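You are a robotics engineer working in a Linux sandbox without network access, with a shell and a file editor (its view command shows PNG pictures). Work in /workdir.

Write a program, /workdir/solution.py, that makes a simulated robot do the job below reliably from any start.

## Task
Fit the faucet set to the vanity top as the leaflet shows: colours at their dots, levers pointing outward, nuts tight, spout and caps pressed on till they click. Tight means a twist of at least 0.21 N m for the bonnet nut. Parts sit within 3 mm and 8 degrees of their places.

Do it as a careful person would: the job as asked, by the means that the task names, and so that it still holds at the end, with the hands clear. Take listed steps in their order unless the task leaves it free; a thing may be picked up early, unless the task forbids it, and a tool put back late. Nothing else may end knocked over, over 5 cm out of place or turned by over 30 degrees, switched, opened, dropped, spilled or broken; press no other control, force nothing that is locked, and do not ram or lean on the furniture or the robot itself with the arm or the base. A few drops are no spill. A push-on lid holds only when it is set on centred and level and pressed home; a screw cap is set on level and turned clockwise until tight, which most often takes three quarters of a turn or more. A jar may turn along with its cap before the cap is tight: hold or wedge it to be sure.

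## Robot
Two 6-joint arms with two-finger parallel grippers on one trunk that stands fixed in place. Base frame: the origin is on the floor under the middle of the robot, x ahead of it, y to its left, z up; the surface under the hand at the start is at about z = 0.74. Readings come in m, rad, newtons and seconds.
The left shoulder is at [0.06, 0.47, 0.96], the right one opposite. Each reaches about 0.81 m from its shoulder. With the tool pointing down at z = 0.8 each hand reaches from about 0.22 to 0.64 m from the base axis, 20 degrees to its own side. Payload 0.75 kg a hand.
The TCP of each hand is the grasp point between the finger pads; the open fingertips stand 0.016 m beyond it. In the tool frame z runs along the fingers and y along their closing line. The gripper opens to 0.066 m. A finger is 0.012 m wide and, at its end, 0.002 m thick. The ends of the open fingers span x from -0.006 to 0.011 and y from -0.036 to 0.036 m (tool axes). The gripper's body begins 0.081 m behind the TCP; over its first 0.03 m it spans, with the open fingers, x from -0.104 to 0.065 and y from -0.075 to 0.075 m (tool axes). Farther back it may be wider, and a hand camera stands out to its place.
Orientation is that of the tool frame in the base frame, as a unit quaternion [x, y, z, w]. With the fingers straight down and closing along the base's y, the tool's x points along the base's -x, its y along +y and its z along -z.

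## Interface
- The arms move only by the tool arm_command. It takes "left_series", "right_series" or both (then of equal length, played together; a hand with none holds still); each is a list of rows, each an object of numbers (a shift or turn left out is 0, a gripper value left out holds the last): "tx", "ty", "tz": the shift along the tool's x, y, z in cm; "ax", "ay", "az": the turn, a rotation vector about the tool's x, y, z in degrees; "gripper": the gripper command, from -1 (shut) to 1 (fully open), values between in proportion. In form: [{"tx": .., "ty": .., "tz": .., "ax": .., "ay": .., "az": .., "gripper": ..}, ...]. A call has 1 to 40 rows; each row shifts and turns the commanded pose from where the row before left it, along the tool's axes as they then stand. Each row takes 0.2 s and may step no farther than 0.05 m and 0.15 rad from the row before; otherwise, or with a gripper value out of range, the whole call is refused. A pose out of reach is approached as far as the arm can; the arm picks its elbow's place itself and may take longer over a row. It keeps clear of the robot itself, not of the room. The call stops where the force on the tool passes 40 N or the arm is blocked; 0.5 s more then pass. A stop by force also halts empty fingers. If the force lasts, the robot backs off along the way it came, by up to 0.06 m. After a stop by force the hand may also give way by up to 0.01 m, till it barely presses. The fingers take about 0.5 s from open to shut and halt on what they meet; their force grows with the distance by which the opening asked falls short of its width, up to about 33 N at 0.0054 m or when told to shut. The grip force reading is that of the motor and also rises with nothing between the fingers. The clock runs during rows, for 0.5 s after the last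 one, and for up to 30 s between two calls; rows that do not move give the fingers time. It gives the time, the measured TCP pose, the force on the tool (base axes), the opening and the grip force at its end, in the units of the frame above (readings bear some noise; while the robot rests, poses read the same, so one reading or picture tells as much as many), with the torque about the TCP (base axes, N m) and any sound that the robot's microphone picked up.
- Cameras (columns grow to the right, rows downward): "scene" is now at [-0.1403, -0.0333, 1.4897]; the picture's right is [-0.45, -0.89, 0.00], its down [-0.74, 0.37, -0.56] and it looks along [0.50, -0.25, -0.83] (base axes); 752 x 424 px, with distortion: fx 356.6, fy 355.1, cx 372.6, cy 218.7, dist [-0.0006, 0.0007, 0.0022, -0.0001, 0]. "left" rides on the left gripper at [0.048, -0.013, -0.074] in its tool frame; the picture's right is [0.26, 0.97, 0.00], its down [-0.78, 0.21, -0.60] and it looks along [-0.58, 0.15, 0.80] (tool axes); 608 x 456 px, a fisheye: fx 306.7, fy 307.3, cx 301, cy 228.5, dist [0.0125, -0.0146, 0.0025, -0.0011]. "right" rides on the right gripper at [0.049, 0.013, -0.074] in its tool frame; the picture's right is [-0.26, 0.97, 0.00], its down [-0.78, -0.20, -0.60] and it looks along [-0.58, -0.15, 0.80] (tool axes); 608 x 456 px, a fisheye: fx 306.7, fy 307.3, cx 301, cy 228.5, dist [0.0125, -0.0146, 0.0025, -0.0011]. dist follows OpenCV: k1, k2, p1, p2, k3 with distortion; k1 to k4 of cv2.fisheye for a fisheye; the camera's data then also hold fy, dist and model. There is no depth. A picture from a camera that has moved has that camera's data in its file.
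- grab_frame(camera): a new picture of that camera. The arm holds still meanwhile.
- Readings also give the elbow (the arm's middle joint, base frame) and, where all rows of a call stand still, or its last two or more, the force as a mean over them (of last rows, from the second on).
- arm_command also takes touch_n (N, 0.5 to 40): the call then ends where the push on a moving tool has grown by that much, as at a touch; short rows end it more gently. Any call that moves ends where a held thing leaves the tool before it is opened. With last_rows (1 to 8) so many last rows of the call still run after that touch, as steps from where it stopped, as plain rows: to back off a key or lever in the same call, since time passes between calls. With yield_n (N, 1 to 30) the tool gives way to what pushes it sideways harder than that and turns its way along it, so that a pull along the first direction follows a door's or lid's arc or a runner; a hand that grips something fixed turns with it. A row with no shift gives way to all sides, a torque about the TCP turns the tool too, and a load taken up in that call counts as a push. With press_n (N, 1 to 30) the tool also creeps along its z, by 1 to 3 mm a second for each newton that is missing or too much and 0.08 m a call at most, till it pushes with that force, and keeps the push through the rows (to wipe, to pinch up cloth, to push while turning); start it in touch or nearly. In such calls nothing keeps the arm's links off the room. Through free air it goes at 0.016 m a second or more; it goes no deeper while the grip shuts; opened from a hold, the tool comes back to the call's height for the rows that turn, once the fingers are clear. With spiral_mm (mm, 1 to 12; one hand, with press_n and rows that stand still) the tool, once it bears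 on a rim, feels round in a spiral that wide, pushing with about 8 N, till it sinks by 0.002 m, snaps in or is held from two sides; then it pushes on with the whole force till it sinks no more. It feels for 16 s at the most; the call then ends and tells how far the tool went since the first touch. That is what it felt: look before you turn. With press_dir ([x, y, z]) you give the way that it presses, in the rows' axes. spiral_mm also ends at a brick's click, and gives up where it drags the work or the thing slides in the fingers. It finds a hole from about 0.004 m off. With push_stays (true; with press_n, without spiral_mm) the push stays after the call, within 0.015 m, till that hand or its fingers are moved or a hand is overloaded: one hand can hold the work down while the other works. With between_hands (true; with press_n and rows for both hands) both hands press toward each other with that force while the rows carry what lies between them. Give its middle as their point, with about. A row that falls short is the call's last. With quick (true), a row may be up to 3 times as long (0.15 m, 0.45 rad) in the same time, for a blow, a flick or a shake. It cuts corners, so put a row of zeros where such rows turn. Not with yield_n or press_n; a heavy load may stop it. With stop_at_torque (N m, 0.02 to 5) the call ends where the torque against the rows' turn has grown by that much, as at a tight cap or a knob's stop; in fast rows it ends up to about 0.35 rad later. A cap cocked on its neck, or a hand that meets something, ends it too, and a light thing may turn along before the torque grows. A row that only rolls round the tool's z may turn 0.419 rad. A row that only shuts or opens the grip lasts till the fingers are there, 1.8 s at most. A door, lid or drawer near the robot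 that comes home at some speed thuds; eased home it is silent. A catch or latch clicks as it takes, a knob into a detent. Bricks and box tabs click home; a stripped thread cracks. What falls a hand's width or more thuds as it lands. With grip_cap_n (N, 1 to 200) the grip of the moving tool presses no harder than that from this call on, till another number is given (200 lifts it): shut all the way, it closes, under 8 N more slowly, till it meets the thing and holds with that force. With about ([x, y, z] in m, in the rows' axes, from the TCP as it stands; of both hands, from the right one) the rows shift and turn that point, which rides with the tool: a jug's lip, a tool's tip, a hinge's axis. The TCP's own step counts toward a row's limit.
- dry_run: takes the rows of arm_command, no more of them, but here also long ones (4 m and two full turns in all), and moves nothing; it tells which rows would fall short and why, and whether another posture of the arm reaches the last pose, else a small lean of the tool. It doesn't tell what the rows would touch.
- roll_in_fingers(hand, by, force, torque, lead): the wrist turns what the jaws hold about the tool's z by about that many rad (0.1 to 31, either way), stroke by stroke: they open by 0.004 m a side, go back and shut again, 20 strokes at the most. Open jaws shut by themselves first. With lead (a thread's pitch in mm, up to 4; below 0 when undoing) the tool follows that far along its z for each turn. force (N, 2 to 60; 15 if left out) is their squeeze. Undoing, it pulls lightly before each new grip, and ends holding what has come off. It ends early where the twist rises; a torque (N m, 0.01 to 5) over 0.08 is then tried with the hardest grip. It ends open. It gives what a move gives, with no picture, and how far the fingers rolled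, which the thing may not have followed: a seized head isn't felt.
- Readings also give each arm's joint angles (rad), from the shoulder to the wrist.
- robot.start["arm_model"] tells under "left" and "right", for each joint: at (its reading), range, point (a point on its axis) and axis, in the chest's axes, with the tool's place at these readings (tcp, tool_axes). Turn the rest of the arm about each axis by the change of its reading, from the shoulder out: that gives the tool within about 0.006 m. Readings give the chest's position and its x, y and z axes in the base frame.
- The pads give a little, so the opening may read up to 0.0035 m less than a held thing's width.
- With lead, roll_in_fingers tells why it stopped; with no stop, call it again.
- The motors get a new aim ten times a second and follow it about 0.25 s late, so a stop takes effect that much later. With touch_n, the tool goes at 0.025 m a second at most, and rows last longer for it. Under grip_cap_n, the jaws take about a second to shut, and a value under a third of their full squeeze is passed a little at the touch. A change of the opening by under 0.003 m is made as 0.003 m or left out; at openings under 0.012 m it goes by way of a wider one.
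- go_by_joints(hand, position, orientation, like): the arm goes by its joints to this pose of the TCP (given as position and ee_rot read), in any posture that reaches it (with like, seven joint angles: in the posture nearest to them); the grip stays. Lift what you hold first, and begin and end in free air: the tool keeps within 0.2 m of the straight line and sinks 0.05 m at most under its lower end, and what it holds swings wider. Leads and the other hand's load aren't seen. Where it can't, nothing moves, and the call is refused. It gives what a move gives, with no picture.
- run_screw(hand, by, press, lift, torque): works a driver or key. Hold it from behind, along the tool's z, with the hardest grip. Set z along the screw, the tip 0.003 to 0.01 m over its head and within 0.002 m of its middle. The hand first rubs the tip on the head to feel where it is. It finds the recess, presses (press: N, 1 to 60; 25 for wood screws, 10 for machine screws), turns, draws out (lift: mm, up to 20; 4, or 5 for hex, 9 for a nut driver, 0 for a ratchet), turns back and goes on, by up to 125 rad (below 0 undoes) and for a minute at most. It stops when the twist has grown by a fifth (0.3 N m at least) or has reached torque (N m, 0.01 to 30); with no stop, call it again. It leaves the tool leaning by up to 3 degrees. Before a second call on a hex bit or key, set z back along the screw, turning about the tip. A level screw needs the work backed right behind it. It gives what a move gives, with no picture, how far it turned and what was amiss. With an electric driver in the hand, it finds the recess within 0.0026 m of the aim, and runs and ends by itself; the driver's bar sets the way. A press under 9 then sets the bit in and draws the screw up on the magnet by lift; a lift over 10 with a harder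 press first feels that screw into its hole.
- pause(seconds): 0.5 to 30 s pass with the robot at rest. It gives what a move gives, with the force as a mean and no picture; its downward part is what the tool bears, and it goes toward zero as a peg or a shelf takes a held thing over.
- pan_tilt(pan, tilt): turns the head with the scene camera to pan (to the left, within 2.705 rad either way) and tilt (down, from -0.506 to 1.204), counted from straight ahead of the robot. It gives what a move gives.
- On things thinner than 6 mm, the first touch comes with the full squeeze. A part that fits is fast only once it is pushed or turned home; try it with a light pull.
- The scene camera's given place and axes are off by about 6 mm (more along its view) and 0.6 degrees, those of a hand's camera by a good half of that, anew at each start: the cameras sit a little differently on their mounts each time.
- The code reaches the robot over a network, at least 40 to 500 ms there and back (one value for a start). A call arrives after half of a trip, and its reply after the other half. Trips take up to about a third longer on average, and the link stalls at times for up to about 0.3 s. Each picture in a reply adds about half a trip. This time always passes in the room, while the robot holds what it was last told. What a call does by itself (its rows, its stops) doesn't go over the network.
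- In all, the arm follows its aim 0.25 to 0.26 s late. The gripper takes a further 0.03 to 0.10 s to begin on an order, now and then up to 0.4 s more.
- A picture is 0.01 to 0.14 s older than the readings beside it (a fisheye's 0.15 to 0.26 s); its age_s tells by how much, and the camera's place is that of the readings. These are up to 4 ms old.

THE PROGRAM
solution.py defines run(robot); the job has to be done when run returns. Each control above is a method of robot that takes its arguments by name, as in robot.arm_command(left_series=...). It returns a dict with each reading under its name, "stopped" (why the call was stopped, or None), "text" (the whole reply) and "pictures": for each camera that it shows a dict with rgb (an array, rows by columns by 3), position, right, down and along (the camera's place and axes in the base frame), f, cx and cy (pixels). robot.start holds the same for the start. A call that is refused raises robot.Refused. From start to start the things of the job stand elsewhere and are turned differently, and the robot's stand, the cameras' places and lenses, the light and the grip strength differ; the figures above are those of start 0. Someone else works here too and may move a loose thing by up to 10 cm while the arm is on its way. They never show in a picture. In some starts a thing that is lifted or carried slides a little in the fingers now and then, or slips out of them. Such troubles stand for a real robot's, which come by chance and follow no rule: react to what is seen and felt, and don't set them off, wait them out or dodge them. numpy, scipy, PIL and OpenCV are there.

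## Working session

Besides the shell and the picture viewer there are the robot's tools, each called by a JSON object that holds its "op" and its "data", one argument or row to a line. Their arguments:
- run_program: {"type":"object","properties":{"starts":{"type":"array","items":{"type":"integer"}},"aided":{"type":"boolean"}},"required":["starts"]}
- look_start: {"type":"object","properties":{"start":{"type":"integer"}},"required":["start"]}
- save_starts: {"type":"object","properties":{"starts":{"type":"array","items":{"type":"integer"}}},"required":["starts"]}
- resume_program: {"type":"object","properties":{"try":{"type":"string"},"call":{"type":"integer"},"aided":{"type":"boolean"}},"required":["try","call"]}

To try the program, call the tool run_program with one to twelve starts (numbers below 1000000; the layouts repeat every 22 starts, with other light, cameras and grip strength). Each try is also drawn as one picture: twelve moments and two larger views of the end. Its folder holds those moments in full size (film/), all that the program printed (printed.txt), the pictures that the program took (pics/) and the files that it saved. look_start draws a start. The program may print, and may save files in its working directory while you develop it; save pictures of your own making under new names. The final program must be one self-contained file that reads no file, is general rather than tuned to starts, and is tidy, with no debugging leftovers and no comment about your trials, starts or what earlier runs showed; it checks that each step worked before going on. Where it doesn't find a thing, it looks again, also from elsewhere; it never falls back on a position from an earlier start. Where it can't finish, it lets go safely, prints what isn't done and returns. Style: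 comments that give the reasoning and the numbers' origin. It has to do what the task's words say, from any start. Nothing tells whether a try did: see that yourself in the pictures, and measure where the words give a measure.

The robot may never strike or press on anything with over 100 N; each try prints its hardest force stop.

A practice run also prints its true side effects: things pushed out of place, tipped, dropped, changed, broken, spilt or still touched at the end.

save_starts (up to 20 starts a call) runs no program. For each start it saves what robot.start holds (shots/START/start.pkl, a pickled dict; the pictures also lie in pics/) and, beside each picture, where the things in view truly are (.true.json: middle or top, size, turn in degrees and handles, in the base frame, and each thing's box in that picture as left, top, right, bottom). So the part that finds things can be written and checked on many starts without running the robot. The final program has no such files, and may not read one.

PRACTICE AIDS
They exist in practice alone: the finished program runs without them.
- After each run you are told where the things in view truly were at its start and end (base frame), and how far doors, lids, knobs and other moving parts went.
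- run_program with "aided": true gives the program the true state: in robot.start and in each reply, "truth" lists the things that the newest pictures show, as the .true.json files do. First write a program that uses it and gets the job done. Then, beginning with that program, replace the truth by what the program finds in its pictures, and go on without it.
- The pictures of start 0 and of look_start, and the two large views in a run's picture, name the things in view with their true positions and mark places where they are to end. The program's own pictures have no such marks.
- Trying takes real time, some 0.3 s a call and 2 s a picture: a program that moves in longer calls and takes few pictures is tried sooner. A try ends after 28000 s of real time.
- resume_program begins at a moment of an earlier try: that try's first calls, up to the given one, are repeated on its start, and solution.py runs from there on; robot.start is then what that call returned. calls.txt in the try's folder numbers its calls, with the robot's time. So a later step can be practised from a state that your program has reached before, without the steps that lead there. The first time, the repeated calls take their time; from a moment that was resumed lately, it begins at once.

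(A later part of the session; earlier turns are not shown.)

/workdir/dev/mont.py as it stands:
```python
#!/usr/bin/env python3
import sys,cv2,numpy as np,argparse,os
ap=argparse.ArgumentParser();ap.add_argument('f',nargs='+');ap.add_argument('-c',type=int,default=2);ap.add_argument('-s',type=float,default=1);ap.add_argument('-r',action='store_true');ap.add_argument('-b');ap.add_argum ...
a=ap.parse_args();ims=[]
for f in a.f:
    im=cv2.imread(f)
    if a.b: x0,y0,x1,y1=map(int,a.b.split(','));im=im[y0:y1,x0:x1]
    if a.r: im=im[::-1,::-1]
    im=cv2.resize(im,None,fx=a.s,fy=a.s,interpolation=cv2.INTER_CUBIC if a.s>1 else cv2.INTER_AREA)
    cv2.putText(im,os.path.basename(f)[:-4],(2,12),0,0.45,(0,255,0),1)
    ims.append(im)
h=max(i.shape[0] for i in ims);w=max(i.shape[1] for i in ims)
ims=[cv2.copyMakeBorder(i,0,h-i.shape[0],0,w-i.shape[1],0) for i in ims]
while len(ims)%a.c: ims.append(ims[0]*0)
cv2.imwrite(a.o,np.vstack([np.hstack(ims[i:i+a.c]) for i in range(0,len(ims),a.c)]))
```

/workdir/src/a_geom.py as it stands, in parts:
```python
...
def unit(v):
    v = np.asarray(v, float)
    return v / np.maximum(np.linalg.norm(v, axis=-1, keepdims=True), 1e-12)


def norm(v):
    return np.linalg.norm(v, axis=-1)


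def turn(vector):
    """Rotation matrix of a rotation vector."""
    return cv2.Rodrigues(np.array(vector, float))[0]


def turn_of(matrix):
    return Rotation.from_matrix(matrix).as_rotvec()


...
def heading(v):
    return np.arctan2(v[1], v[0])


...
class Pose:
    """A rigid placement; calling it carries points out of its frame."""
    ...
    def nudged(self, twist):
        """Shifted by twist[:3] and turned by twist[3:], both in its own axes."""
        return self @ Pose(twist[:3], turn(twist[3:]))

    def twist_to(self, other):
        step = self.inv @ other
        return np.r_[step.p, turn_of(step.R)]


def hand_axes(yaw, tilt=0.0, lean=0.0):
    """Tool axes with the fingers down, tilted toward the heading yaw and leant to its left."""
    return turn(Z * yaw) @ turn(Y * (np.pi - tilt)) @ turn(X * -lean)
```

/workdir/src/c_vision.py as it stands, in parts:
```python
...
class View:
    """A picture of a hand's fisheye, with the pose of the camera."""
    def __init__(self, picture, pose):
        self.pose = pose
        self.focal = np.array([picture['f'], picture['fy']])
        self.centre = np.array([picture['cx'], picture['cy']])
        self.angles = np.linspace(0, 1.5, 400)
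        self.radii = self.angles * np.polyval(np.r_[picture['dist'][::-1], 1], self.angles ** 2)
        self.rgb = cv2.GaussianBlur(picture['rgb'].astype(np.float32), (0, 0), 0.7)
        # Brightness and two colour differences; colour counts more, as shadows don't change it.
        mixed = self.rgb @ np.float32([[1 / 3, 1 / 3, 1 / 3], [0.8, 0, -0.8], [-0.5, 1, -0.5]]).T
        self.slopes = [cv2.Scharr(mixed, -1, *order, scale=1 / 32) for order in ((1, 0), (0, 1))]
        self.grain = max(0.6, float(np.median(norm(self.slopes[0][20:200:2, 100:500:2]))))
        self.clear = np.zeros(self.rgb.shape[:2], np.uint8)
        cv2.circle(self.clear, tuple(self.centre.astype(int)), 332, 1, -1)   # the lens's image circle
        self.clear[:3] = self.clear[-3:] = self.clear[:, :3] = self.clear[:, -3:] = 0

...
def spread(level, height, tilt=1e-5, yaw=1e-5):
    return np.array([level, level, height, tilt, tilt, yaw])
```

```bash
cd /workdir; python3 - <<'E'
s=open('src/c_vision.py').read()
old=s[s.index("        self.rgb = cv2.GaussianBlur"):s.index("        self.grain")]
new='''        # Blur mixes light, not grey values, so edges lie true in the squared picture.
        light = cv2.GaussianBlur(picture['rgb'].astype(np.float32) ** 2, (0, 0), 0.7)
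        self.rgb = np.sqrt(light)
        # Brightness and two colour differences; colour counts more, as shadows don't change it.
        mixed = light @ np.float32([[1 / 3, 1 / 3, 1 / 3], [0.8, 0, -0.8], [-0.5, 1, -0.5]]).T
        to_grey = 0.5 / np.sqrt(cv2.GaussianBlur(mixed[..., 0], (0, 0), 5) + 400)[..., None]
        self.slopes = [cv2.Scharr(mixed, -1, *order, scale=1 / 32) * to_grey for order in ((1, 0), (0, 1))]
'''
open('src/c_vision.py','w').write(s.replace(old,new))
E
cat > src/e_arm.py <<'E'
# ---------------------------------------------------------------- arms

class Trouble(Exception):
    """A step didn't work; it may be tried again."""


OPEN = 66 * MM
FINGERTIP = 16 * MM
TICK = 0.1 * DEG   # the joints' encoders count in these steps
# The joints act as springs with friction. How far each gives (rad per N m), and the torque at
# which it starts to move backward and forward, are measured in free air.
GIVE = np.array([0.008, 0.0064, 0.0052, 0.012, 0.012, 0.03])
FRICTION = np.array([[-0.3, -1.9, -1.35, -0.08, -0.3, -0.04], [0.3, 1.15, 1.35, 0.08, 0.3, 0.04]])
PITCHING = np.array([0, 1, 1, 0, 1, 0], bool)   # the joints whose torque stands out from the noise
# How far the true arm may differ from its model: six joint zeros, two link lengths, and the
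# twists of its foot and of its hand.
ARM_SPREAD = np.r_[np.full(6, 1.5 * DEG), 2 * MM, 2 * MM, spread(2 * MM, 2 * MM, 0.3 * DEG),
                   spread(1 * MM, 1.5 * MM, 0.3 * DEG)]
# Silhouette edges of a finger and corners of its blade and root, in mm in the tool frame with y
# counted from its gripping face; triangulated from the hand cameras at several openings.
FINGER_EDGES = (((-0.5, 0.0, 17.5), (-22.8, 6.1, -44.5), 24), ((9.0, 0.3, 16.1), (3.6, 0.1, 15.8), 6),
                ((8.7, 2.7, 15.9), (16.4, 18.4, -22.0), 24))
FINGER_BLADE = np.array([(11, 0, 16), (1.5, 0, 16), (10, 2.5, 16), (22, 5.5, -38), (20, 24.5, -37),
                         (-25, 6.6, -51), (-25, 25, -51)]) * MM
FINGER_ROOT = np.array([(x, y, z) for y in (6.5, 25) for x, z in
                        ((22, -39), (27, -43), (28, -49), (21, -59), (20, -81), (-20, -81), (-25, -53))]) * MM


def fingers(points, opening):
    return [(points + Y * opening / 2) * [1, side, 1] for side in (1, -1)]


def about_y(angle):
    c, s = np.cos(angle), np.sin(angle)
    return np.array([[c, 0, s], [0, 1, 0], [-s, 0, c]])


def about_z(angle):
    c, s = np.cos(angle), np.sin(angle)
    return np.array([[c, -s, 0], [s, c, 0], [0, 0, 1]])


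class Chain:
    """Kinematics of a turning foot, shoulder, elbow and three-axis wrist, with their errors."""

    def __init__(self, shoulder, lengths, crook, errors):
        self.zeros = errors[:6]
        self.upper, self.fore = lengths[:2] + errors[6:8]
        self.crook = crook
        self.foot = Pose(shoulder).nudged(errors[8:14])
        self.hand = Pose(Z * lengths[2]).nudged(errors[14:20])
        self.from_foot, self.from_hand = self.foot.inv, self.hand.inv

    def pose(self, joints):
        q = joints + self.zeros
        plane = about_z(q[0])
        forearm = plane @ about_y(q[1] + q[2])
        wrist = plane @ about_y(q[1] + self.crook)[:, 2] * self.upper + forearm[:, 2] * self.fore
        return self.foot @ Pose(wrist, forearm @ about_z(q[3]) @ about_y(q[4]) @ about_z(q[5])) @ self.hand

    def joints(self, pose):
        """The elbow-up joint angles for a tool pose, or None if it is too far."""
        wrist = self.from_foot @ pose @ self.from_hand
        far = norm(wrist.p)
        if not 0.12 < far < self.upper + self.fore:
            return None
        slope = np.arccos(wrist.p[2] / far)
        upper = slope - np.arccos((far ** 2 + self.upper ** 2 - self.fore ** 2) / (2 * far * self.upper))
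        fore = slope + np.arccos((far ** 2 + self.fore ** 2 - self.upper ** 2) / (2 * far * self.fore))
        R = (about_z(heading(wrist.p)) @ about_y(fore)).T @ wrist.R
        return np.array([heading(wrist.p), upper - self.crook, fore - upper + self.crook, heading(R[:, 2]),
                         np.arccos(np.clip(R[2, 2], -1, 1)), np.arctan2(R[2, 1], -R[2, 0])]) - self.zeros

    def jacobian(self, joints, point=(0, 0, 0)):
        """Shift of a point of the tool and turn of the tool, per turn of each joint."""
        here = self.pose(joints)
        moved = [self.pose(joints + step) for step in np.eye(6) * 1e-5]
        return np.transpose([np.r_[m(point) - here(point), turn_of(m.R @ here.R.T)] for m in moved]) / 1e-5


class Arm:
    """One arm with its hand and camera. Poses are true ones, as far as calibration knows them."""

    def __init__(self, robot, side):
        self.robot, self.side = robot, side
        model = robot.start['arm_model'][side]
        self.signs = np.ones(6) if side == 'right' else np.array([-1, 1, 1, -1, 1, -1])
        self.limits = np.delete(model['range'], 2, 0).T
        shoulder, elbow, wrist = np.array(model['point'])[[1, 3, 5]]
        self.shoulder = shoulder + robot.start['chest position']
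        outward = about_z(self.signs[0] * model['at'][0])[:, 0]
        crook = np.arctan2((elbow - shoulder) @ outward, (elbow - shoulder)[2]) - model['at'][1]
        self.build = self.shoulder, norm([elbow - shoulder, wrist - elbow, model['tcp'] - wrist]), crook
        self.errors = np.zeros(len(ARM_SPREAD))
        self.nominal = self.chain = Chain(*self.build, self.errors)
        self.drift = np.zeros(6)   # the way each joint was last driven
        self.heard = ''
        self.read(robot.start)
        self.mount = None

    def read(self, reply):
        self.reply = reply
        reading = {key[len(self.side) + 1:]: value for key, value in reply.items() if key.startswith(self.side)}
        self.q = np.round(np.delete(reading['joint angles'], 2) * self.signs / TICK) * TICK
        self.force, self.torque = np.array(reading['force']), np.array(reading['ft_torque'])
        self.opening = reading['gripper_width']
        self.heard += reply['text'].lower()

    @property
    def pose(self):
        return self.chain.pose(self.q)

    def bearing(self, point):
        return heading(np.asarray(point) - self.shoulder)

    def reach(self, pose, margin=0.0):
        """Joint angles for the pose, if it keeps this far (rad) from stops and singular postures."""
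        q = self.chain.joints(pose)
        if q is None or q[2] < self.chain.crook + 0.1 + 2 * margin or q[4] < 0.1 + margin:
            return None
        return q if np.all((q > self.limits[0] + 0.03 + margin) & (q < self.limits[1] - 0.03 - margin)) else None

    def effort(self):
        """What each motor exerts beyond gravity. The force reading is reckoned from just that."""
        axes = self.nominal.jacobian(self.q, self.nominal.from_hand.p)
        felt = -np.r_[self.force @ axes[:3, :3], self.torque @ axes[3:, 3:]]
        return np.where(PITCHING, felt, self.drift * FRICTION[1])

    def send(self, rows, **options):
        for first in range(0, len(rows), 40):
            series = {self.side + '_series': rows[first:first + 40]}
            self.read(self.robot.arm_command(**series, **options))
            if self.reply['stopped']:
                break
        return self.reply['stopped']

    def drive(self, aims, rest=2, **options):
        """Takes the motors' aim through these joint angles; the first is where it stands now."""
        poses = [self.nominal.pose(aim) for aim in aims]
        rows = []
        for a, b in zip(poses, poses[1:]):
            twist = a.twist_to(b)
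            count = int(max(norm(twist[:3]) / 0.048, norm(twist[3:]) / 0.145)) + 1
            for i in range(count):
                step = np.r_[twist[:3] @ turn(twist[3:] * i / count) * 100, twist[3:] / DEG] / count
                rows.append(dict(zip(('tx', 'ty', 'tz', 'ax', 'ay', 'az'), step.tolist())))
        return self.send(rows + [{'tz': 0.0}] * rest, **options)

    def follow(self, path, **options):
        """Takes the joints along a path, each aim leading by what that joint's friction needs."""
        effort, last = self.effort(), self.q
        aims = [self.q + GIVE * effort]
        for q in path:
            way = np.sign(q - last) * (np.abs(q - last) > 0.6 * TICK)
            effort = np.where(way > 0, FRICTION[1], np.where(way < 0, FRICTION[0], effort)) if len(path) > 1 else \
                np.where(way > 0, np.maximum(effort, FRICTION[1]), np.where(way < 0, np.minimum(effort, FRICTION[0]), effort))
            last, self.drift = np.where(way, q, last), np.where(way, way, self.drift)
            aims.append(last + GIVE * effort)
        return self.drive(aims, **options)

    def path(self, goals, speed=0.2, start=None):
        """Joint angles, a row apart, along straight lines through the goals; None if out of reach."""
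        q, path = self.q if start is None else start, []
        for goal in goals:
            here, end = self.chain.pose(q), self.reach(goal)
            if end is None:
                return None
            count = int(max(norm(goal.p - here.p) / (0.2 * speed), np.abs(end - q)[3:].max() / 0.13)) + 1
            for share in np.arange(1, count + 1) / count:
                # The joints tell which way round the hand has to turn.
                between = q + share * (end - q)
                straight = self.reach(Pose(here.p + share * (goal.p - here.p), self.chain.pose(between).R))
                path.append(between if straight is None else straight)
            q = end
        return path

    def move(self, *goals, speed=0.2, **options):
        path = self.path(goals, speed)
        if path is None:
            raise Trouble(f'the {self.side} hand cannot reach')
        stopped = self.follow(path, **options)
        if stopped and not options:
            raise Trouble(f'the {self.side} hand was stopped: {stopped}')
        return stopped

    def settle(self, goal, within=0.5 * MM, point=(0, 0, 0), tries=6):
        """Corrects until a point of the tool is at the goal; its height matters less."""
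        for _ in range(tries):
            off = self.pose(point) - goal(point)
            if norm(off * [1, 1, 0.4]) < within and norm(self.pose.twist_to(goal)[3:]) < 0.7 * DEG:
                break
            self.move(goal)

    def grip(self, opening, force=None):
        options = {} if force is None else {'grip_cap_n': float(force)}
        self.send([{'gripper': float(np.clip(2 * opening / OPEN - 1, -1, 1))}] + [{'tz': 0.0}] * 2, **options)

    def look(self):
        """A new picture, with the fingers masked."""
        picture = self.robot.grab_frame(camera=self.side)['pictures'][self.side]
        if self.mount is None:
            axes = Rotation.from_matrix(np.c_[picture['right'], picture['down'], picture['along']])
            self.mount = self.nominal.pose(self.q).inv @ Pose(picture['position'], axes.as_matrix())
        view = View(picture, self.pose @ self.mount)
        view.arm, view.q, view.opening = self, self.q, self.opening
        return view
E
cat > dev/rec.py <<'E'
import pickle,gzip,cv2,numpy as np
class Rec:
    """logs every call (pictures by reference to their order)"""
    def __init__(s,robot):
        s.r=robot;s.start=robot.start;s.Refused=robot.Refused;s.f=open('rec.pkl','wb');s.n=0;s.put('start',{},robot.start)
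    def put(s,name,kw,rep):
        rep=dict(rep);rep['pictures']={k:{**p,'rgb':cv2.imencode('.png',p['rgb'],[cv2.IMWRITE_PNG_COMPRESSION,1])[1]} for k,p in rep.get('pictures',{}).items()}
        pickle.dump((name,kw,rep),s.f);s.f.flush()
    def __getattr__(s,name):
        def call(**kw):
            rep=getattr(s.r,name)(**kw);s.n+=1;s.last=rep;s.put(name,kw,rep);return rep
        return call
def load(run):
    out=[]
    with open(f'/workdir/runs/{run}/rec.pkl','rb') as f:
        while True:
            try: out.append(pickle.load(f))
            except (EOFError,pickle.UnpicklingError): return out
def decode(rep):
    return {**rep,'pictures':{k:{**p,'rgb':cv2.imdecode(p['rgb'],1)} for k,p in rep['pictures'].items()}}
E
cat > solution.py <<'E'
exec(open('/workdir/dev/lib.py').read())
import rec
def sight(arm,target,far,yaw=0,tilt=0,lean=0):
    for more in np.arange(0,80,3)*DEG:
        R=hand_axes(arm.bearing(target)+yaw*DEG,tilt*DEG,lean*DEG)
        R=turn(about_z(arm.bearing(target))[:,1]*-more)@R
        pose=Pose(target-R@(np.array([.048,0,-.074])+far*unit([-0.33,0,1])),R)
        if arm.reach(pose,0.12) is not None: return pose
def run(robot):
    robot=rec.Rec(robot);sys.stdout=open('out.txt','w')
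    R,L=Arm(robot,'right'),Arm(robot,'left')
    L.move(Pose((.3,.35,1.05),hand_axes(0)))
    for arm,tour in ((R,[(.35,0,.36,0,0,0),(.52,-.08,.38,-20,0,0),(.42,-.2,.42,-35,-10,0),(.38,-.3,.45,-20,-15,10),(.47,-.33,.38,30,5,-15),(.42,-.42,.4,50,0,0),(.27,-.55,.36,0,-15,0),(.32,-.73,.34,20,-15,0),(.5,-.7,.34,20,-10,0),(.63,-.72,.36,30,0,0),(.62,-.52,.34,0,0,0),(.42,-.52,.34,0,-15,0)]),
                     (L,[(.28,.2,.34,30,-15,0),(.45,.25,.34,20,-10,0),(.6,.15,.34,20,0,0),(.55,0,.36,30,0,0),(.42,.08,.34,-10,-10,-15),(.28,0,.34,20,-15,10),(.38,-.15,.42,-20,0,0),(.42,-.2,.45,25,0,0)])):
        for x,y,far,*a in tour:
            g=sight(arm,np.array([x,y,.74]),far,*a);arm.move(g);arm.look();print(g.p*1000,arm.q,(arm.pose.p-g.p)*1000)
    rng=np.random.default_rng(0)
    for c in ((.42,-.35,.95),(.52,-.15,.95)):
        L.move(Pose((.3,.35,1.05),hand_axes(0)))
        for k in range(6):
            g=Pose(c+rng.uniform(-.01,.01,3),hand_axes(R.bearing(c),10*DEG))
            for i in range(5):
                R.move(g);print(((R.pose.p-g.p)*1000).round(1),end=' ')
            print()
    sys.stdout.flush()
E
```

```text
(no output)
```

{"op": "run_program", "data": {
  "starts": [1,4,7,8,12,18]
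}}

```text
start 1: the program ran to its end; ended at 155 s after 103 calls; force stops 0; side effects: none; picture: runs/008_start1/film.png
truly, at the start (base frame, m): red-banded cartridge middle [0.632, 0.121, 0.782], turned -81.0 degrees; handle bell middle [0.512, 0.147, 0.763], turned -93.0 degrees; faucet lever middle [0.553, -0.499, 0.766], turned -90.0 degrees; blue-banded cartridge middle [0.613, 0.24, 0.782], turned -81.0 degrees; handle bell middle [0.412, -0.563, 0.763], turned -75.0 degrees; faucet lever middle [0.633, -0.499, 0.766], turned -90.0 degrees; base ring middle [0.404, 0.098, 0.744], turned -89.0 degrees; base ring middle [0.377, -0.462, 0.744], turned -89.0 degrees; base ring middle [0.402, 0.199, 0.744], turned -74.0 degrees; seal sleeve middle [0.3, 0.152, 0.749], turned -99.0 degrees; lift pin middle [0.623, 0.18, 0.79], turned -81.0 degrees; drain stopper middle [0.44, -0.685, 0.762], turned -57.0 degrees; bonnet nut middle [0.511, 0.053, 0.749], turned -118.0 degrees; red index cap middle [0.398, -0.629, 0.747], turned -93.0 degrees; bonnet nut middle [0.488, -0.436, 0.749], turned -105.0 degrees; blue index cap middle [0.498, 0.281, 0.747], turned -94.0 degrees
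truly, at the end (base frame, m): red-banded cartridge middle [0.632, 0.121, 0.782], turned -81.0 degrees; handle bell middle [0.512, 0.147, 0.763], turned -93.0 degrees; faucet lever middle [0.553, -0.499, 0.766], turned -90.0 degrees; blue-banded cartridge middle [0.613, 0.24, 0.782], turned -81.0 degrees; faucet lever middle [0.633, -0.499, 0.766], turned -90.0 degrees; base ring middle [0.404, 0.098, 0.744], turned -89.0 degrees; base ring middle [0.377, -0.462, 0.744], turned -89.0 degrees; base ring middle [0.402, 0.199, 0.744], turned -74.0 degrees; seal sleeve middle [0.3, 0.152, 0.749], turned -99.0 degrees; lift pin middle [0.623, 0.18, 0.79], turned -81.0 degrees; drain stopper middle [0.44, -0.685, 0.762], turned -57.0 degrees; bonnet nut middle [0.511, 0.053, 0.749], turned -118.0 degrees; bonnet nut middle [0.488, -0.436, 0.749], turned -105.0 degrees; blue index cap middle [0.498, 0.281, 0.747], turned -94.0 degrees; faucet spout middle [0.596, -0.599, 0.829], turned -90.0 degrees; leaflet middle [0.828, -0.277, 0.873], turned -97.0 degrees

start 4: the program ran to its end; ended at 140 s after 103 calls; force stops 0; side effects: none; picture: runs/008_start4/film.png
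truly, at the start (base frame, m): red-banded cartridge middle [0.618, 0.078, 0.782], turned -120.0 degrees; handle bell middle [0.523, 0.13, 0.763], turned -76.0 degrees; faucet lever middle [0.65, -0.556, 0.766], turned -86.0 degrees; blue-banded cartridge middle [0.677, 0.182, 0.782], turned -120.0 degrees; handle bell middle [0.531, -0.5, 0.763], turned -96.0 degrees; faucet lever middle [0.73, -0.551, 0.766], turned -86.0 degrees; base ring middle [0.441, -0.012, 0.744], turned -81.0 degrees; base ring middle [0.454, -0.503, 0.744], turned -94.0 degrees; base ring middle [0.429, 0.091, 0.744], turned -55.0 degrees; seal sleeve middle [0.339, 0.084, 0.749], turned -113.0 degrees; lift pin middle [0.648, 0.13, 0.79], turned -120.0 degrees; drain stopper middle [0.471, -0.634, 0.762], turned -106.0 degrees; bonnet nut middle [0.517, 0.005, 0.749], turned -90.0 degrees; red index cap middle [0.366, -0.527, 0.747], turned -84.0 degrees; bonnet nut middle [0.386, -0.48, 0.749], turned -76.0 degrees; blue index cap middle [0.445, 0.19, 0.747], turned -64.0 degrees
truly, at the end (base frame, m): red-banded cartridge middle [0.618, 0.078, 0.782], turned -120.0 degrees; handle bell middle [0.523, 0.13, 0.763], turned -76.0 degrees; faucet lever middle [0.65, -0.556, 0.766], turned -86.0 degrees; blue-banded cartridge middle [0.677, 0.182, 0.782], turned -120.0 degrees; handle bell middle [0.531, -0.5, 0.763], turned -96.0 degrees; faucet lever middle [0.73, -0.551, 0.766], turned -86.0 degrees; base ring middle [0.441, -0.012, 0.744], turned -81.0 degrees; base ring middle [0.454, -0.503, 0.744], turned -94.0 degrees; base ring middle [0.429, 0.091, 0.744], turned -55.0 degrees; seal sleeve middle [0.339, 0.084, 0.749], turned -113.0 degrees; lift pin middle [0.648, 0.13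, 0.79], turned -120.0 degrees; drain stopper middle [0.471, -0.634, 0.762], turned -106.0 degrees; bonnet nut middle [0.517, 0.005, 0.749], turned -90.0 degrees; red index cap middle [0.366, -0.527, 0.747], turned -84.0 degrees; bonnet nut middle [0.386, -0.48, 0.749], turned -76.0 degrees; blue index cap middle [0.445, 0.19, 0.747], turned -64.0 degrees

start 7: the program ran to its end; ended at 129 s after 103 calls; force stops 0; side effects: none; picture: runs/008_start7/film.png
truly, at the start (base frame, m): red-banded cartridge middle [0.609, 0.134, 0.782], turned -88.0 degrees; handle bell middle [0.415, 0.198, 0.763], turned -107.0 degrees; faucet lever middle [0.498, -0.487, 0.766], turned -92.0 degrees; blue-banded cartridge middle [0.604, 0.254, 0.782], turned -88.0 degrees; handle bell middle [0.371, -0.517, 0.763], turned -102.0 degrees; faucet lever middle [0.577, -0.49, 0.766], turned -92.0 degrees; base ring middle [0.313, 0.112, 0.744], turned -79.0 degrees; base ring middle [0.256, -0.413, 0.744], turned -109.0 degrees; base ring middle [0.321, 0.266, 0.744], turned -108.0 degrees; seal sleeve middle [0.24, 0.153, 0.749], turned -74.0 degrees; lift pin middle [0.607, 0.194, 0.79], turned -88.0 degrees; drain stopper middle [0.417, -0.6, 0.762], turned -65.0 degrees; bonnet nut middle [0.491, 0.168, 0.749], turned -78.0 degrees; red index cap middle [0.328, -0.448, 0.747], turned -58.0 degrees; bonnet nut middle [0.409, -0.403, 0.749], turned -101.0 degrees; blue index cap middle [0.407, 0.271, 0.747], turned -79.0 degrees
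truly, at the end (base frame, m): red-banded cartridge middle [0.609, 0.134, 0.782], turned -88.0 degrees; handle bell middle [0.415, 0.198, 0.763], turned -107.0 degrees; faucet lever middle [0.498, -0.487, 0.766], turned -92.0 degrees; blue-banded cartridge middle [0.604, 0.254, 0.782], turned -88.0 degrees; handle bell middle [0.371, -0.517, 0.763], turned -102.0 degrees; faucet lever middle [0.577, -0.49, 0.766], turned -92.0 degrees; base ring middle [0.313, 0.112, 0.744], turned -79.0 degrees; base ring middle [0.256, -0.413, 0.744], turned -109.0 degrees; base ring middle [0.321, 0.266, 0.744], turned -108.0 degrees; seal sleeve middle [0.24, 0.153, 0.749], turned -74.0 degrees; lift pin middle [0.607, 0.194, 0.79], turned -88.0 degrees; drain stopper middle [0.417, -0.6, 0.762], turned -65.0 degrees; bonnet nut middle [0.491, 0.168, 0.749], turned -78.0 degrees; red index cap middle [0.328, -0.448, 0.747], turned -58.0 degrees; bonnet nut middle [0.409, -0.403, 0.749], turned -101.0 degrees; blue index cap middle [0.407, 0.271, 0.747], turned -79.0 degrees

start 8: the program ran to its end; ended at 130 s after 103 calls; force stops 0; side effects: none; picture: runs/008_start8/film.png
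truly, at the start (base frame, m): red-banded cartridge middle [0.55, -0.039, 0.782], turned -95.0 degrees; handle bell middle [0.428, 0.101, 0.763], turned -97.0 degrees; faucet lever middle [0.446, -0.621, 0.766], turned -67.0 degrees; blue-banded cartridge middle [0.562, 0.081, 0.782], turned -95.0 degrees; handle bell middle [0.298, -0.667, 0.763], turned -95.0 degrees; base ring middle [0.308, -0.053, 0.744], turned -64.0 degrees; base ring middle [0.265, 0.113, 0.744], turned -115.0 degrees; seal sleeve middle [0.25, 0.034, 0.749], turned -67.0 degrees; lift pin middle [0.556, 0.021, 0.79], turned -95.0 degrees; drain stopper middle [0.355, -0.738, 0.762], turned -67.0 degrees; bonnet nut middle [0.368, 0.032, 0.749], turned -115.0 degrees; red index cap middle [0.212, -0.631, 0.747], turned -104.0 degrees; blue index cap middle [0.449, 0.043, 0.747], turned -58.0 degrees; faucet spout middle [0.523, -0.697, 0.829], turned -67.0 degrees; drilled block middle [0.556, 0.021, 0.754], turned -95.0 degrees
truly, at the end (base frame, m): red-banded cartridge middle [0.55, -0.039, 0.782], turned -95.0 degrees; handle bell middle [0.428, 0.101, 0.763], turned -97.0 degrees; faucet lever middle [0.446, -0.621, 0.766], turned -67.0 degrees; blue-banded cartridge middle [0.562, 0.081, 0.782], turned -95.0 degrees; handle bell middle [0.298, -0.667, 0.763], turned -95.0 degrees; base ring middle [0.308, -0.053, 0.744], turned -64.0 degrees; base ring middle [0.265, 0.113, 0.744], turned -115.0 degrees; seal sleeve middle [0.25, 0.034, 0.749], turned -67.0 degrees; lift pin middle [0.556, 0.021, 0.79], turned -95.0 degrees; drain stopper middle [0.355, -0.738, 0.762], turned -67.0 degrees; bonnet nut middle [0.368, 0.032, 0.749], turned -115.0 degrees; blue index cap middle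 [0.449, 0.043, 0.747], turned -58.0 degrees; faucet spout middle [0.523, -0.697, 0.829], turned -67.0 degrees; drilled block middle [0.556, 0.021, 0.754], turned -95.0 degrees; leaflet middle [0.715, -0.366, 0.873], turned -90.0 degrees

start 12: the program ran to its end; ended at 134 s after 103 calls; force stops 0; side effects: none; picture: runs/008_start12/film.png
truly, at the start (base frame, m): red-banded cartridge middle [0.565, -0.164, 0.782], turned -81.0 degrees; handle bell middle [0.446, 0.003, 0.763], turned -108.0 degrees; faucet lever middle [0.477, -0.632, 0.766], turned -86.0 degrees; blue-banded cartridge middle [0.547, -0.045, 0.782], turned -81.0 degrees; handle bell middle [0.38, -0.724, 0.763], turned -94.0 degrees; faucet lever middle [0.557, -0.627, 0.766], turned -86.0 degrees; base ring middle [0.372, -0.09, 0.744], turned -59.0 degrees; base ring middle [0.259, -0.59, 0.744], turned -69.0 degrees; base ring middle [0.33, 0.017, 0.744], turned -67.0 degrees; seal sleeve middle [0.255, -0.048, 0.749], turned -120.0 degrees; lift pin middle [0.556, -0.105, 0.79], turned -81.0 degrees; drain stopper middle [0.425, -0.826, 0.762], turned -75.0 degrees; bonnet nut middle [0.46, -0.103, 0.749], turned -67.0 degrees; red index cap middle [0.249, -0.686, 0.747], turned -78.0 degrees; bonnet nut middle [0.36, -0.633, 0.749], turned -100.0 degrees; blue index cap middle [0.392, 0.117, 0.747], turned -88.0 degrees
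truly, at the end (base frame, m): red-banded cartridge middle [0.565, -0.164, 0.782], turned -81.0 degrees; handle bell middle [0.446, 0.003, 0.763], turned -108.0 degrees; faucet lever middle [0.477, -0.632, 0.766], turned -86.0 degrees; blue-banded cartridge middle [0.547, -0.045, 0.782], turned -81.0 degrees; handle bell middle [0.38, -0.724, 0.763], turned -94.0 degrees; faucet lever middle [0.557, -0.627, 0.766], turned -86.0 degrees; base ring middle [0.372, -0.09, 0.744], turned -59.0 degrees; base ring middle [0.259, -0.59, 0.744], turned -69.0 degrees; base ring middle [0.33, 0.017, 0.744], turned -67.0 degrees; seal sleeve middle [0.255, -0.048, 0.749], turned -120.0 degrees; lift pin middle [0.556, -0.105, 0.79], turned -81.0 degrees; drain stopper middle [0.425, -0.826, 0.762], turned -75.0 degrees; bonnet nut middle [0.46, -0.103, 0.749], turned -67.0 degrees; red index cap middle [0.249, -0.686, 0.747], turned -78.0 degrees; bonnet nut middle [0.36, -0.633, 0.749], turned -100.0 degrees; blue index cap middle [0.392, 0.117, 0.747], turned -88.0 degrees

start 18: the program ran to its end; ended at 152 s after 103 calls; force stops 0; side effects: none; picture: runs/008_start18/film.png
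truly, at the start (base frame, m): red-banded cartridge middle [0.532, -0.11, 0.782], turned -76.0 degrees; handle bell middle [0.411, 0.004, 0.763], turned -67.0 degrees; faucet lever middle [0.525, -0.682, 0.766], turned -116.0 degrees; blue-banded cartridge middle [0.503, 0.006, 0.782], turned -76.0 degrees; handle bell middle [0.361, -0.726, 0.763], turned -85.0 degrees; base ring middle [0.313, -0.096, 0.744], turned -105.0 degrees; base ring middle [0.278, -0.61, 0.744], turned -81.0 degrees; base ring middle [0.287, 0.05, 0.744], turned -102.0 degrees; seal sleeve middle [0.262, -0.033, 0.749], turned -75.0 degrees; lift pin middle [0.518, -0.052, 0.79], turned -76.0 degrees; drain stopper middle [0.337, -0.814, 0.762], turned -119.0 degrees; bonnet nut middle [0.423, -0.108, 0.749], turned -110.0 degrees; red index cap middle [0.255, -0.767, 0.747], turned -67.0 degrees; blue index cap middle [0.382, 0.068, 0.747], turned -95.0 degrees; faucet spout middle [0.519, -0.79, 0.829], turned -116.0 degrees; drilled block middle [0.518, -0.052, 0.754], turned -76.0 degrees
truly, at the end (base frame, m): red-banded cartridge middle [0.532, -0.11, 0.782], turned -76.0 degrees; handle bell middle [0.411, 0.004, 0.763], turned -67.0 degrees; faucet lever middle [0.525, -0.682, 0.766], turned -116.0 degrees; blue-banded cartridge middle [0.503, 0.006, 0.782], turned -76.0 degrees; base ring middle [0.313, -0.096, 0.744], turned -105.0 degrees; base ring middle [0.278, -0.61, 0.744], turned -81.0 degrees; base ring middle [0.287, 0.05, 0.744], turned -102.0 degrees; seal sleeve middle [0.262, -0.033, 0.749], turned -75.0 degrees; lift pin middle [0.518, -0.052, 0.79], turned -76.0 degrees; drain stopper middle [0.337, -0.814, 0.762], turned -119.0 degrees; bonnet nut middle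 [0.423, -0.108, 0.749], turned -110.0 degrees; red index cap middle [0.255, -0.767, 0.747], turned -67.0 degrees; blue index cap middle [0.382, 0.068, 0.747], turned -95.0 degrees; faucet spout middle [0.519, -0.79, 0.829], turned -116.0 degrees; drilled block middle [0.518, -0.052, 0.754], turned -76.0 degrees; leaflet middle [0.737, -0.307, 0.873], turned -83.0 degrees
```

```bash
cd /workdir; cat runs/008_start1/out.txt; tail -12 runs/008_start18/out.txt
```

```text
[ 315.96  -55.16 1007.87] [ 1.02  0.47  1.1  -0.02  1.59  0.  ] [-0.74 -1.63 -7.66]
[ 441.94 -114.29 1022.97] [0.75 0.59 0.83 0.   1.67 0.4 ] [ 1.92 -0.93 -1.83]
[ 394.07 -200.84 1074.43] [0.63 0.36 1.05 0.1  1.88 0.62] [-0.46 -0.19 -3.05]
[ 388.72 -360.73 1100.18] [0.21 0.12 1.33 0.21 1.94 0.15] [-0.73  0.08 -3.91]
[ 351.61 -352.65 1009.83] [ 0.53 -0.24  2.03 -0.24  1.2  -0.25] [-1.74  0.4  -0.81]
[ 378.9  -485.53 1045.85] [-0.06 -0.13  1.77  0.01  1.5  -1.06] [ 1.58 -1.78 -1.25]
[ 276.28 -552.39 1015.51] [-0.36 -0.24  2.    0.01  1.64 -0.01] [-0.48  1.87 -0.02]
[ 327.12 -733.32  995.55] [-0.75  0.25  1.5  -0.08  1.66 -0.31] [-2.93 -2.69 -3.36]
[ 485.68 -698.09  995.26] [-0.46  0.6   0.91 -0.06  1.8  -0.34] [ 2.64  1.78 -0.14]
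[ 552.81 -721.54 1004.56] [-0.47  0.78  0.55  0.    1.76 -0.58] [ 1.18 -2.39  0.06]
[ 561.68 -514.79  988.87] [-0.08  0.54  1.04 -0.01  1.56 -0.01] [ 1.54  2.55 -4.24]
[ 427.79 -521.08  995.55] [-0.14  0.23  1.52  0.    1.65  0.01] [-1.58 -0.05 -2.84]
[287.35 197.21 995.55] [-0.82  0.17  1.6  -0.11  1.61 -0.44] [ 0.93 -1.5  -0.26]
[435.75 252.36 995.26] [-0.49  0.38  1.28 -0.06  1.65 -0.33] [-0.82  2.82 -2.18]
[531.32 167.42 985.65] [-0.58  0.8   0.57  0.01  1.72 -0.39] [-2.18 -4.    1.09]
[447.74  53.16 990.34] [-0.83  0.66  0.85  0.02  1.44 -0.59] [ 0.9   0.72 -5.24]
[448.1  147.15 985.09] [-0.61  0.68  0.82 -0.21  1.8   0.34] [2.8  2.86 2.01]
[237.54   0.46 992.12] [-1.24  0.66  0.82  0.07  1.82 -0.42] [-4.24  1.48  0.33]
[ 339.17   -8.57 1041.41] [-1.03  0.61  0.75 -0.01  1.57  0.4 ] [ 3.99  0.53 -3.83]
[ 295.72  -51.81 1049.99] [-1.16  0.61  0.74  0.02  1.48 -0.51] [-0.51 -3.02 -1.82]
[-1.2 -1.7 -3.9] [ 0.4 -0.2  0.3] [0.4 1.2 1.5] [ 0.1 -0.5 -1. ] [0.3 0.4 2.8] 
[-1.6 -0.3 -3.1] [-1.8 -0.6 -3. ] [ 0.   0.7 -0.8] [-0.3  0.5  0.6] [-1.  -0.1 -0.4] 
[-0.6 -1.   0.8] [ 0.9 -0.5  0.1] [ 0.4 -0.1 -0.3] [ 0.1 -0.5 -1.3] [-0.2  0.4 -0.6] 
[0.1 0.7 0.1] [ 0.7  0.6 -0.3] [-0.7  0.1 -1.7] [-0.5 -0.3 -1. ] [-1.   0.9  0.3] 
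[ 0.  -1.3  3.1] [1.7 0.9 0.6] [-1.5  0.4 -2.6] [-0.7 -1.1 -1.5] [0.8 0.9 1.6] 
[1.  0.1 1.2] [-0.6 -0.  -0.9] [-0.5 -0.6  0.9] [-0.2  0.1 -0.5] [-0.6  0.2 -0.6] 
[-0.1 -1.2 -1.8] [ 2.1 -0.4  0.4] [ 0.2  0.3 -4.3] [-0.2 -0.4 -2.4] [ 0.1 -0.6  2.1] 
[-0.6  1.   0.3] [ 1.4 -1.2  0.9] [-0.7  0.9 -1.3] [-1.3 -0.3 -4.6] [-0.5 -1.4 -1.7] 
[ 0.9  0.8 -1.3] [-0.5 -0.2 -3.2] [-0.4 -0.5 -3.2] [-0.6  0.5 -0.1] [0.2 0.7 2.5] 
[-1.8 -1.3 -0.6] [-0.1  1.1  1.4] [ 0.4  1.  -0.1] [-0.4  0.  -7.6] [-1.4 -0.6 -0.3] 
[ 1.5 -1.5 -1.9] [-1.4  1.3  1.5] [ 0.2 -1.2  0.5] [0.5 1.4 0.3] [0.9 0.9 1.3] 
[-1.7 -0.8 -1.5] [0.6 1.6 1.6] [-0.8 -0.2  0.2] [0.5 0.3 0.4] [-0.3 -0.7 -2.4] 
[-2.1 -1.9 -4.7] [ 1.3 -0.2  3. ] [-0.8 -0.9 -3.3] [1.8 0.9 1. ] [-0.6 -1.4  0.8] 
[ 0.1 -1.3 -0.2] [-0.8 -1.  -0.9] [-1.1  0.7 -0.2] [0.7 0.6 1. ] [-1.6 -0.6 -3. ] 
[-0.8  0.7  0.5] [ 0.7 -0.3  0.2] [ 0.1 -0.8 -1.1] [0.8 1.6 1.9] [-2.1  0.3 -2.9] 
[ 1.7 -1.1  0.7] [ 0.3  0.5 -0.5] [-0.5  0.9 -0.6] [-0.5 -0.1 -0. ] [-1.  -0.2 -0.6] 
[-0.9 -0.1  1. ] [-0.3 -1.  -1.4] [0.9 1.9 1.3] [ 0.3 -0.6 -0.6] [-1.2 -0.2 -0.1] 
[ 0.5 -0.3 -0.6] [ 0.1 -0.7 -0.5] [-0.4  1.2  0. ] [0.5 0.1 1.6] [-0.8 -0.5 -3.5] 
[-3.8  1.8 -4.3] [ 2.2 -1.5  0.2] [-0.2  0.4 -4.6] [-1.3 -0.4 -3.4] [0.2 0.3 0.3] 
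[-0.3  0.  -1.5] [-0.2  0.  -0.5] [-0.2  0.1  0. ] [-0.   0.2 -1. ] [-0.9 -0.4 -0.2] 
[ 3.4 -2.2 -0.1] [-1.6  2.3 -5.6] [-0.2 -0.4  2.6] [-0.4 -1.3 -1.4] [ 0.5  0.5 -1.1] 
[ 0.5 -0.5  1.4] [ 0.5 -0.5  1.7] [ 0.4  0.2 -0.4] [-1.  -0.3 -4.3] [-0.6  0.4 -0.1] 
[-1.1 -0.1 -1.6] [-0.2 -0.6 -1.2] [-0.3 -0.7  1.3] [-0.1  0.2 -1. ] [0.2 0.8 2.7] 
[0.  0.  0.6] [ 0.7 -0.7  0.8] [ 0.2  0.9 -1.7] [-0.6  0.3 -1.9] [ 0.2 -0.6  0.7] 
```

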